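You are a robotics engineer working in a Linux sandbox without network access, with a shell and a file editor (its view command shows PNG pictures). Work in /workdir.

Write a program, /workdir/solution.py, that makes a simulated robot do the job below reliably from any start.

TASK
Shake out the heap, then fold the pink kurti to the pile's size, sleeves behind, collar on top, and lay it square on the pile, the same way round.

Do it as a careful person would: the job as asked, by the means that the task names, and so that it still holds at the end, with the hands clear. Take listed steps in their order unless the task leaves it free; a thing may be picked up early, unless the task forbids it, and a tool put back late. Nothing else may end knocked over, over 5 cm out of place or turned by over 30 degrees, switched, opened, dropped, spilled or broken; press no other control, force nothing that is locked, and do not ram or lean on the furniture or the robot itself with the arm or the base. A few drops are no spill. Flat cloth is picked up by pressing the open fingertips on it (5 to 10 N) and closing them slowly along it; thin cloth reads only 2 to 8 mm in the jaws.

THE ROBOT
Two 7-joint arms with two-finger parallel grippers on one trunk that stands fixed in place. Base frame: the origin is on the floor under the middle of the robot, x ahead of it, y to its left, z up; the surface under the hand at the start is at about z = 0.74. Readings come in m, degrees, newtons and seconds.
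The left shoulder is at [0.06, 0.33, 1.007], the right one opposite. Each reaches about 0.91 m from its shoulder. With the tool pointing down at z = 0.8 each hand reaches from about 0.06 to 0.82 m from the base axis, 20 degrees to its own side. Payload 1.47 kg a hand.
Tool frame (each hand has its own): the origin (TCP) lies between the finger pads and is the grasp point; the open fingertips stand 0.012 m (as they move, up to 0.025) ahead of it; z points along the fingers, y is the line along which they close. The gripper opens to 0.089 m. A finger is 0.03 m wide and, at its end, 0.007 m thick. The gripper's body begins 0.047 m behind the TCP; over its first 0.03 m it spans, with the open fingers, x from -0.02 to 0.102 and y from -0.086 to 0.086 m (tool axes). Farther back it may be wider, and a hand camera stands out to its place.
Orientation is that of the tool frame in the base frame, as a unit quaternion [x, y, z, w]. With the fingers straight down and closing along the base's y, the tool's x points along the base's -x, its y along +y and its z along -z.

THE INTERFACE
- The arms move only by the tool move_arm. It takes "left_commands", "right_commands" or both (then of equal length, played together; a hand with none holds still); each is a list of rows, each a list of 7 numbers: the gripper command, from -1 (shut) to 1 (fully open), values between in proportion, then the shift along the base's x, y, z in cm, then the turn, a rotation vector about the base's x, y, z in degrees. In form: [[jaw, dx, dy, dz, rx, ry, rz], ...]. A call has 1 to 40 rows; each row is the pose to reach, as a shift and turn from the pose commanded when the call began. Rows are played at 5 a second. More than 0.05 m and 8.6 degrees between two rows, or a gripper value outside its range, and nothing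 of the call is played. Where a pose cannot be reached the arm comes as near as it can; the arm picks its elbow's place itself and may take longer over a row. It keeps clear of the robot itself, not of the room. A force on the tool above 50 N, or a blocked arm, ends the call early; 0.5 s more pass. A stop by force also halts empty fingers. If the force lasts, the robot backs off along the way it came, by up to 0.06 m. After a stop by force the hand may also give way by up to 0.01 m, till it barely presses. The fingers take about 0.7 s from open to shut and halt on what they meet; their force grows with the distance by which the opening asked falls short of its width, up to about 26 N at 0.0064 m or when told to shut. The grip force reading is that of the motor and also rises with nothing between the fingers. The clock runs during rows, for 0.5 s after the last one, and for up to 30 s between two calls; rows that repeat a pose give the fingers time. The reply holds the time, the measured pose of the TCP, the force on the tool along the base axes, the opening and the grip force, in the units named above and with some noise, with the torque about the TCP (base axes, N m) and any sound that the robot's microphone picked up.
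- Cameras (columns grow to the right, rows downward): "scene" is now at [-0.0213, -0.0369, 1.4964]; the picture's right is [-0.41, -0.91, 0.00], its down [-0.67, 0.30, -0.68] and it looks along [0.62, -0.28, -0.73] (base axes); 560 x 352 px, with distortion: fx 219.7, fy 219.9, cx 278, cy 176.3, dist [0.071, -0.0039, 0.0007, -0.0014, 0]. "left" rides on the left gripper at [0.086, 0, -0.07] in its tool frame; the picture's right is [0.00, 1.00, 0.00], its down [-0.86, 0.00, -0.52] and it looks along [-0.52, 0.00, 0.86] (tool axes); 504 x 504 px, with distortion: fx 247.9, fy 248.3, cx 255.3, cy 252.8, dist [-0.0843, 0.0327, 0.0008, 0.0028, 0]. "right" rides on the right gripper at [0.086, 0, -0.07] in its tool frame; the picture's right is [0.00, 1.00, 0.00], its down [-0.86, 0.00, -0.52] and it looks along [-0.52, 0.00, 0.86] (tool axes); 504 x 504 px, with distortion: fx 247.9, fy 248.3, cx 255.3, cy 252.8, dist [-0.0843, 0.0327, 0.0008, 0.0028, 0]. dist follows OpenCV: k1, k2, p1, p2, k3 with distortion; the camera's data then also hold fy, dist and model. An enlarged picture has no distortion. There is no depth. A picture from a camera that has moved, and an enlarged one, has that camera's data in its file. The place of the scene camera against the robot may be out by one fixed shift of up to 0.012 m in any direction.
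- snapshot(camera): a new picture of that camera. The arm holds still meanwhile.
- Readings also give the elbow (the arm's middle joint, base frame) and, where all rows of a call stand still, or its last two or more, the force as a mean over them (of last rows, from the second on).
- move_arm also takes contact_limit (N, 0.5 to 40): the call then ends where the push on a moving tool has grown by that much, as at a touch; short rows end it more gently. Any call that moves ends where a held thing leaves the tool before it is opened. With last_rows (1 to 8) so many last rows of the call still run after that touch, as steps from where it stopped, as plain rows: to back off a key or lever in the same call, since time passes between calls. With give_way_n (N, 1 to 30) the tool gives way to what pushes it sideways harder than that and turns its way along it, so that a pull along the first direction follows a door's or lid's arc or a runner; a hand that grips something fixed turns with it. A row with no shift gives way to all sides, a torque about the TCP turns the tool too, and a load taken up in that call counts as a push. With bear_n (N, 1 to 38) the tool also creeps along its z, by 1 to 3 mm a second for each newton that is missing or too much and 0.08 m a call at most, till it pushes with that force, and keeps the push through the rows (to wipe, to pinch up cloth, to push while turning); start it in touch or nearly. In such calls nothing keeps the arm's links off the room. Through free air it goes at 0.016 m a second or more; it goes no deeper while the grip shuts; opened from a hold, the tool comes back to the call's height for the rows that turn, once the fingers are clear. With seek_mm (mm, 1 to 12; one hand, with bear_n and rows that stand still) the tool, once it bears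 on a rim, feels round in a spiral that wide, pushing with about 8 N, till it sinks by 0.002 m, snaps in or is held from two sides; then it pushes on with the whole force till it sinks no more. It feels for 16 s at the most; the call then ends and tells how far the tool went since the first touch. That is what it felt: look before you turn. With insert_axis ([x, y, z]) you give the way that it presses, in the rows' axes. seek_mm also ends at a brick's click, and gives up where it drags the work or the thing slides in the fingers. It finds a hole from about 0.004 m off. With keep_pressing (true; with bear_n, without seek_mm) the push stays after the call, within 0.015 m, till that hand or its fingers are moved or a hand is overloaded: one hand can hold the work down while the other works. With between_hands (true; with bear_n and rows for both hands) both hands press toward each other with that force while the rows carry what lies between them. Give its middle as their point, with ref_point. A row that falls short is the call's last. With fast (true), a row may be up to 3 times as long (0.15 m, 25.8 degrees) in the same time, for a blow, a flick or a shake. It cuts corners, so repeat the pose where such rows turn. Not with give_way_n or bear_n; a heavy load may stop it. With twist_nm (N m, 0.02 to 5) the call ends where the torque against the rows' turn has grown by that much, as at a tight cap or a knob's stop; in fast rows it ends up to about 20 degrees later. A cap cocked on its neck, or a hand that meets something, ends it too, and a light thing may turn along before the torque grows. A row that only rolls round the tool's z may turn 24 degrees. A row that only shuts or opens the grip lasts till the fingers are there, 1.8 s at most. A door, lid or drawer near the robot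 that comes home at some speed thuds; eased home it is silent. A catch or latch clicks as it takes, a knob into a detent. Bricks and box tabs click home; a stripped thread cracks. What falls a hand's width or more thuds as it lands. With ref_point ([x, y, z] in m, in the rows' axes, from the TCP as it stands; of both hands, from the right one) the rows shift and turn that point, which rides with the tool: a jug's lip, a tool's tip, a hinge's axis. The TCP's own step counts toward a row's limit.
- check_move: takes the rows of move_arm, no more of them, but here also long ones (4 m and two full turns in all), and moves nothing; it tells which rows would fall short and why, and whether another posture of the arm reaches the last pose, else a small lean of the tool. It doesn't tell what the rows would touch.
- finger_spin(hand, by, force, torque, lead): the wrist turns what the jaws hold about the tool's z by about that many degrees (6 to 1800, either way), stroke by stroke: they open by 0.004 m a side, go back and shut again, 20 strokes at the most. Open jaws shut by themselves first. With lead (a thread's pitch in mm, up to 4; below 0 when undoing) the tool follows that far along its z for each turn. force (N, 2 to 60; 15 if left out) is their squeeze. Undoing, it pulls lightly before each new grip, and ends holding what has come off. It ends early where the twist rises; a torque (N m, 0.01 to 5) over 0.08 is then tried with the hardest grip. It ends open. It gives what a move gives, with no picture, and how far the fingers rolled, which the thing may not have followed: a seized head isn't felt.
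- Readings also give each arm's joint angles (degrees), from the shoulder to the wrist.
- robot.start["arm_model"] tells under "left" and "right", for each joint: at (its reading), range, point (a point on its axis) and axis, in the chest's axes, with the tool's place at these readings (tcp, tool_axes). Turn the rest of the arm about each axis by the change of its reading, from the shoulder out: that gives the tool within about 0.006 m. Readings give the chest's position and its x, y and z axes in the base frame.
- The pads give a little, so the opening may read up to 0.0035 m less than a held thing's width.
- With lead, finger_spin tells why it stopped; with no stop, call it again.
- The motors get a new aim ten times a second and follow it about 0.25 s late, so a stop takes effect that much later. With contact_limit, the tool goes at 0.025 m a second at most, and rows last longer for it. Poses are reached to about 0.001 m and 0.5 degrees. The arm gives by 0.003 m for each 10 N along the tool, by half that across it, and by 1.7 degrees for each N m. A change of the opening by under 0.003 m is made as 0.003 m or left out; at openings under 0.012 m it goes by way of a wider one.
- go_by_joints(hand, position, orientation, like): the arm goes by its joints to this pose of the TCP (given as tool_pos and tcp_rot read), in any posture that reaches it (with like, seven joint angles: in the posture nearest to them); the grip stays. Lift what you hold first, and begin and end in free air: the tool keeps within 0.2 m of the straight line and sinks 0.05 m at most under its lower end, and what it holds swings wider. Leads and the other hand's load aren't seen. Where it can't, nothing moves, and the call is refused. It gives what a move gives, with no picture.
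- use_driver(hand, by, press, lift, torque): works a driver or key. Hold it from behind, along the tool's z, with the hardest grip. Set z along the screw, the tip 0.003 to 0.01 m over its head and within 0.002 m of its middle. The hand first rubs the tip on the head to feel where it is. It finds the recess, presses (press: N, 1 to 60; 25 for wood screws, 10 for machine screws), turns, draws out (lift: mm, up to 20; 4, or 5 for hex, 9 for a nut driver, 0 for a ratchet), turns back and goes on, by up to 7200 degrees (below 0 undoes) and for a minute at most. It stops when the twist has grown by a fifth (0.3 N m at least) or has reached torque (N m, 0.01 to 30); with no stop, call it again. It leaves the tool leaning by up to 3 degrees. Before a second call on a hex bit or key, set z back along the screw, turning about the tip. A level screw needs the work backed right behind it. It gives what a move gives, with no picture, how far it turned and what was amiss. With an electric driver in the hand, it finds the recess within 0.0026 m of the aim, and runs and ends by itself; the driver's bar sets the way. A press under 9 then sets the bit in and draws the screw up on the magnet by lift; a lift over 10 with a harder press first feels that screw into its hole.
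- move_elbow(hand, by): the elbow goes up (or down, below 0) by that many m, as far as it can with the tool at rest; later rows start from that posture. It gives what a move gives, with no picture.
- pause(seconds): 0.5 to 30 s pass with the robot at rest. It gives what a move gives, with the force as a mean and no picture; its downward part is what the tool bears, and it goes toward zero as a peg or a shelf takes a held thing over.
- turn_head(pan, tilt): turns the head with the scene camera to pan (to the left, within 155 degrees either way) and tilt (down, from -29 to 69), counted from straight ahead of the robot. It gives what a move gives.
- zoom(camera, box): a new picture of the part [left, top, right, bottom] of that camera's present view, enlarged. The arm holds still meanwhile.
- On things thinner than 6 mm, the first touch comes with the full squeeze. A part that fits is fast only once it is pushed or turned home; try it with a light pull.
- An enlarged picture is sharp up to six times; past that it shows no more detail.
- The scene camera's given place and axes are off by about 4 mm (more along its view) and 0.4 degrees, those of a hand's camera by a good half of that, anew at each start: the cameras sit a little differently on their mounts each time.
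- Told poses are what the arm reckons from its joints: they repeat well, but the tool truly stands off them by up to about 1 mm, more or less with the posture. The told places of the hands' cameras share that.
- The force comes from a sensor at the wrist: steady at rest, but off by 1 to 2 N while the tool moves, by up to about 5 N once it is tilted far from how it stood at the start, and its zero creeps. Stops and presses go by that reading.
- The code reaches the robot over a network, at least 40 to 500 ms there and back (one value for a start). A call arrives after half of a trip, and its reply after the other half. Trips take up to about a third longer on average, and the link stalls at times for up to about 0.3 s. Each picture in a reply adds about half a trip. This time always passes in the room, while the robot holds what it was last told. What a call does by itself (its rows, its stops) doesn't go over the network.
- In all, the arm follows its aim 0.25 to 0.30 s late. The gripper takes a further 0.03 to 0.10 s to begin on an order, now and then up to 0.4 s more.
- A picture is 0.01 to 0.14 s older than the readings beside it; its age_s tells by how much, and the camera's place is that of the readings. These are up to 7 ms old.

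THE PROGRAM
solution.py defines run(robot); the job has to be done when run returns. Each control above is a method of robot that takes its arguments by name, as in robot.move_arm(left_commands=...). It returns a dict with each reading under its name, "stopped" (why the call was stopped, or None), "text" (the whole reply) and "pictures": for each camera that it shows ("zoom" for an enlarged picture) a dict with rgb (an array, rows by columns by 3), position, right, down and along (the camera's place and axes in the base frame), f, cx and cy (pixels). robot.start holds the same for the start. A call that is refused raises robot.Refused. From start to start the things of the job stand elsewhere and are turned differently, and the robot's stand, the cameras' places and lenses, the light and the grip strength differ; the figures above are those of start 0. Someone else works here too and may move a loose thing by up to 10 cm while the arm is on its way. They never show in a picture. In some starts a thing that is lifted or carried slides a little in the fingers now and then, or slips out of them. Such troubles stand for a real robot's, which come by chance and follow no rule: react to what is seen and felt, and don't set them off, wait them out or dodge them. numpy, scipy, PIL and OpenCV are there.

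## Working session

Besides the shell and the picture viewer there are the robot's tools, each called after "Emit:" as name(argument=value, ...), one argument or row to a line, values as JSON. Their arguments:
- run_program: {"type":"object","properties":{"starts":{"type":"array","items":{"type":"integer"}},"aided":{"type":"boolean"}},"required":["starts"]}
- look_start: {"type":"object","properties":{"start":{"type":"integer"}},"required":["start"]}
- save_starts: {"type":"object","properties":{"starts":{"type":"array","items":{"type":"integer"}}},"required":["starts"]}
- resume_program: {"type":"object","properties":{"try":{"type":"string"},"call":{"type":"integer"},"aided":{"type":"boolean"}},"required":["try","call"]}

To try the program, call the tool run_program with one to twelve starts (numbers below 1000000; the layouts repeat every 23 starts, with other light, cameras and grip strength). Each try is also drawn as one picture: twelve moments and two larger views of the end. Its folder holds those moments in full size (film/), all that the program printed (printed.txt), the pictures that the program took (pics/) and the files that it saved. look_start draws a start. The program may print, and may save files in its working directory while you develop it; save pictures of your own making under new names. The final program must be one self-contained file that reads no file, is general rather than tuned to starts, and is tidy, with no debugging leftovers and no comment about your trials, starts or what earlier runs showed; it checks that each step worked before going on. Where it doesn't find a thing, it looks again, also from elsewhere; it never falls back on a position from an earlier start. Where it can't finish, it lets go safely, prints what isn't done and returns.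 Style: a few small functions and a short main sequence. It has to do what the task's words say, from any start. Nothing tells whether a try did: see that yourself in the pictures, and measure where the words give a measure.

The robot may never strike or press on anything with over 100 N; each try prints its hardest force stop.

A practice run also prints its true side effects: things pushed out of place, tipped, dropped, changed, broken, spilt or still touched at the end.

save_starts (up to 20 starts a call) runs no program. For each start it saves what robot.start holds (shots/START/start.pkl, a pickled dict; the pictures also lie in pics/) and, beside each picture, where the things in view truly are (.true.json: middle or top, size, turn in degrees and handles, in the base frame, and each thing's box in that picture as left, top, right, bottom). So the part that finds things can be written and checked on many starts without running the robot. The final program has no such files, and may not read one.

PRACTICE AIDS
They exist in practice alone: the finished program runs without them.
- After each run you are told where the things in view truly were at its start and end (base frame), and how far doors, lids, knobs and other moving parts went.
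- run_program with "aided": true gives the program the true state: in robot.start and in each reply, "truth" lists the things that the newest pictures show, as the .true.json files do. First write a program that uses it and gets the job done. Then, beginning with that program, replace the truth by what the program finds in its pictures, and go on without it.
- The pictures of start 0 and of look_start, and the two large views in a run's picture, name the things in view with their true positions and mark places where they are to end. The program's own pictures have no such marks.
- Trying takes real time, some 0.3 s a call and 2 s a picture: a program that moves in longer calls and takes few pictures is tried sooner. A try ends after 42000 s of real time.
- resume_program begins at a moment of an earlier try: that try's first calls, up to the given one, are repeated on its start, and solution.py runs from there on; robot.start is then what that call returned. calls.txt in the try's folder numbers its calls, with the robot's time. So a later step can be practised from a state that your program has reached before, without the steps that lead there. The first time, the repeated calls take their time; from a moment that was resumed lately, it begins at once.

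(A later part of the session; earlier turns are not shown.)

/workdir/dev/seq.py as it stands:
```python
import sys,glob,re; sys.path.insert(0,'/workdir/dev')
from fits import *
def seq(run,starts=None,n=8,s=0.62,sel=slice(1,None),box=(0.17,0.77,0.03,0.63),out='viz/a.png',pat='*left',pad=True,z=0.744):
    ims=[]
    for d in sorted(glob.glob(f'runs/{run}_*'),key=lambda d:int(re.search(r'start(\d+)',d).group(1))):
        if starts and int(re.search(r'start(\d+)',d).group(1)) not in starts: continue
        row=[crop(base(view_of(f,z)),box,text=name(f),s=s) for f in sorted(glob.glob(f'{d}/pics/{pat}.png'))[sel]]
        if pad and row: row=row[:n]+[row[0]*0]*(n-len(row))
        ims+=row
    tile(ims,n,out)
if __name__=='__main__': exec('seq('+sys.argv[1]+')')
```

View /workdir/viz/a.png

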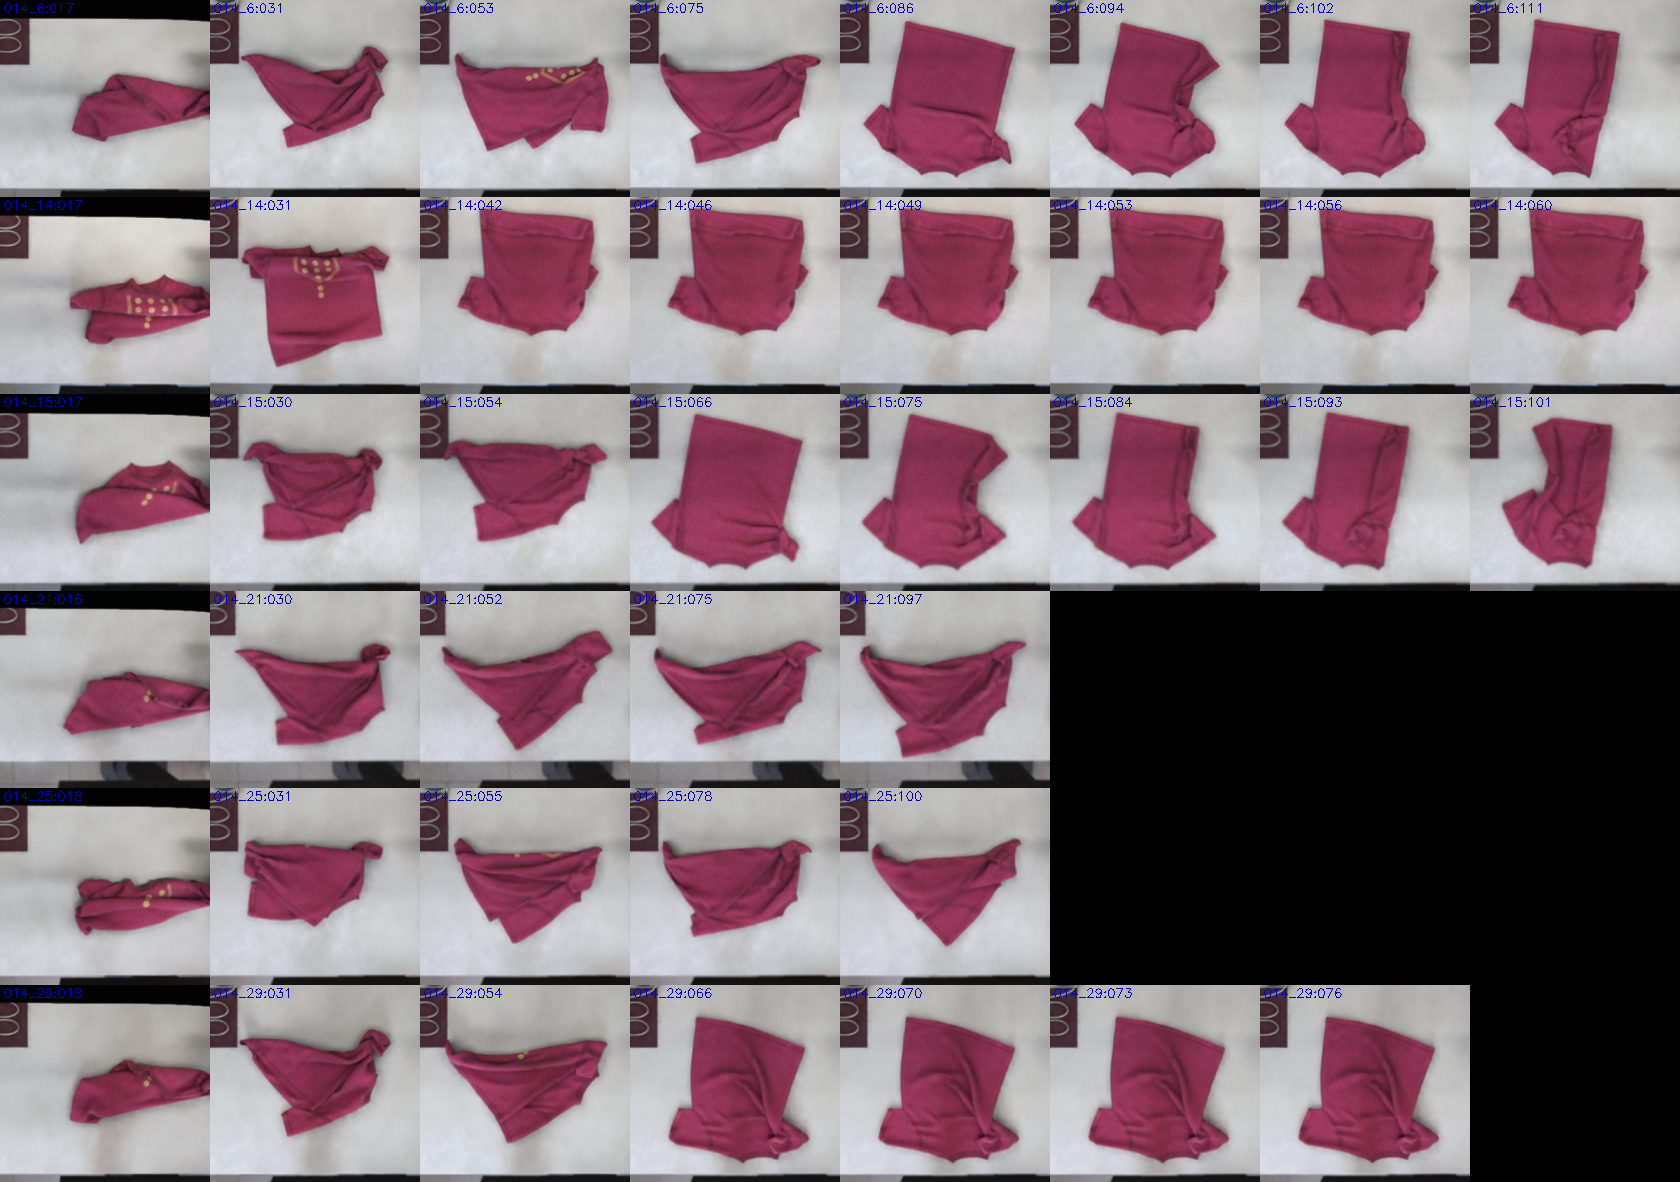

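```bash
cd /workdir; grep -h HEAP runs/012_*/log.txt runs/014_*/log.txt | tr '\n' ' '; python3 dev/seq.py "'014',[2,13,15,18,36,38],n=6,s=1.6,sel=slice(-3,None),box=(0.2,0.72,0.18,0.48),pad=False"; grep -h truth runs/014_start15/log.txt | cut -c1-220 | tail -9
```

```text
HEAP [-0.014 -0.   ] HEAP [-0.017  0.004] HEAP [-0.013 -0.001] HEAP [-0.012 -0.007] HEAP [-0.015 -0.002] HEAP [-0.011  0.005] HEAP [-0.016 -0.005] HEAP [-0.013 -0.003] HEAP [-0.01  -0.002] HEAP [-0.012  0.006] HEAP [-0.014 -0.002] HEAP [-0.013  0.006] HEAP [-0.013 -0.001] HEAP [-0.015  0.   ] HEAP [-0.015 -0.001] HEAP [-0.011  0.003] HEAP [-0.013 -0.001] HEAP [-0.015 -0.002] HEAP [-0.014  0.004] HEAP [-0.011  0.   ] HEAP [-0.016 -0.004] HEAP [-0.017  0.004] HEAP [-0.015  0.003] HEAP [-0.01  -0.002]    truth {'own_corners': [[0.55, 0.543, 0.761], [0.412, 0.403, 0.757], [0.559, 0.108, 0.76], [0.317, 0.454, 0.747]], 'neck': [0.405, 0.207, 0.742], 'lies_open': 0.57, 'top_z': 0.782, 'centre': [0.503, 0.34, 0.748]}
   truth {'own_corners': [[0.68, 0.441, 0.742], [0.6, 0.139, 0.753], [0.268, 0.165, 0.753], [0.364, 0.562, 0.741]], 'neck': [0.249, 0.353, 0.742], 'lies_open': 0.87, 'top_z': 0.767, 'centre': [0.429, 0.332, 0.745]}
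   truth {'own_corners': [[0.679, 0.428, 0.742], [0.562, 0.153, 0.751], [0.305, 0.193, 0.755], [0.364, 0.561, 0.741]], 'neck': [0.247, 0.349, 0.742], 'lies_open': 0.78, 'top_z': 0.777, 'centre': [0.433, 0.334, 0.746]}
   truth {'own_corners': [[0.684, 0.436, 0.742], [0.62, 0.229, 0.754], [0.305, 0.193, 0.756], [0.364, 0.561, 0.743]], 'neck': [0.247, 0.349, 0.742], 'lies_open': 0.78, 'top_z': 0.771, 'centre': [0.44, 0.335, 0.746]}
   truth {'own_corners': [[0.684, 0.436, 0.742], [0.629, 0.248, 0.757], [0.314, 0.382, 0.758], [0.364, 0.56, 0.743]], 'neck': [0.248, 0.346, 0.742], 'lies_open': 0.7, 'top_z': 0.774, 'centre': [0.441, 0.354, 0.746]}
   truth {'own_corners': [[0.642, 0.453, 0.742], [0.632, 0.266, 0.758], [0.319, 0.389, 0.758], [0.413, 0.538, 0.746]], 'neck': [0.254, 0.354, 0.742], 'lies_open': 0.59, 'top_z': 0.775, 'centre': [0.446, 0.356, 0.748]}
   truth {'own_corners': [[0.659, 0.339, 0.751], [0.634, 0.262, 0.758], [0.319, 0.388, 0.758], [0.413, 0.539, 0.746]], 'neck': [0.254, 0.354, 0.742], 'lies_open': 0.58, 'top_z': 0.774, 'centre': [0.448, 0.353, 0.748]}
   truth {'own_corners': [[0.653, 0.322, 0.749], [0.634, 0.263, 0.758], [0.323, 0.391, 0.747], [0.334, 0.376, 0.767]], 'neck': [0.252, 0.357, 0.742], 'lies_open': 0.49, 'top_z': 0.785, 'centre': [0.439, 0.341, 0.749]}
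   truth {'own_corners': [[0.332, 0.404, 0.779], [0.305, 0.328, 0.786], [0.316, 0.39, 0.746], [0.328, 0.37, 0.771]], 'neck': [0.243, 0.364, 0.742], 'lies_open': 0.24, 'top_z': 0.788, 'centre': [0.348, 0.358, 0.756]}
```

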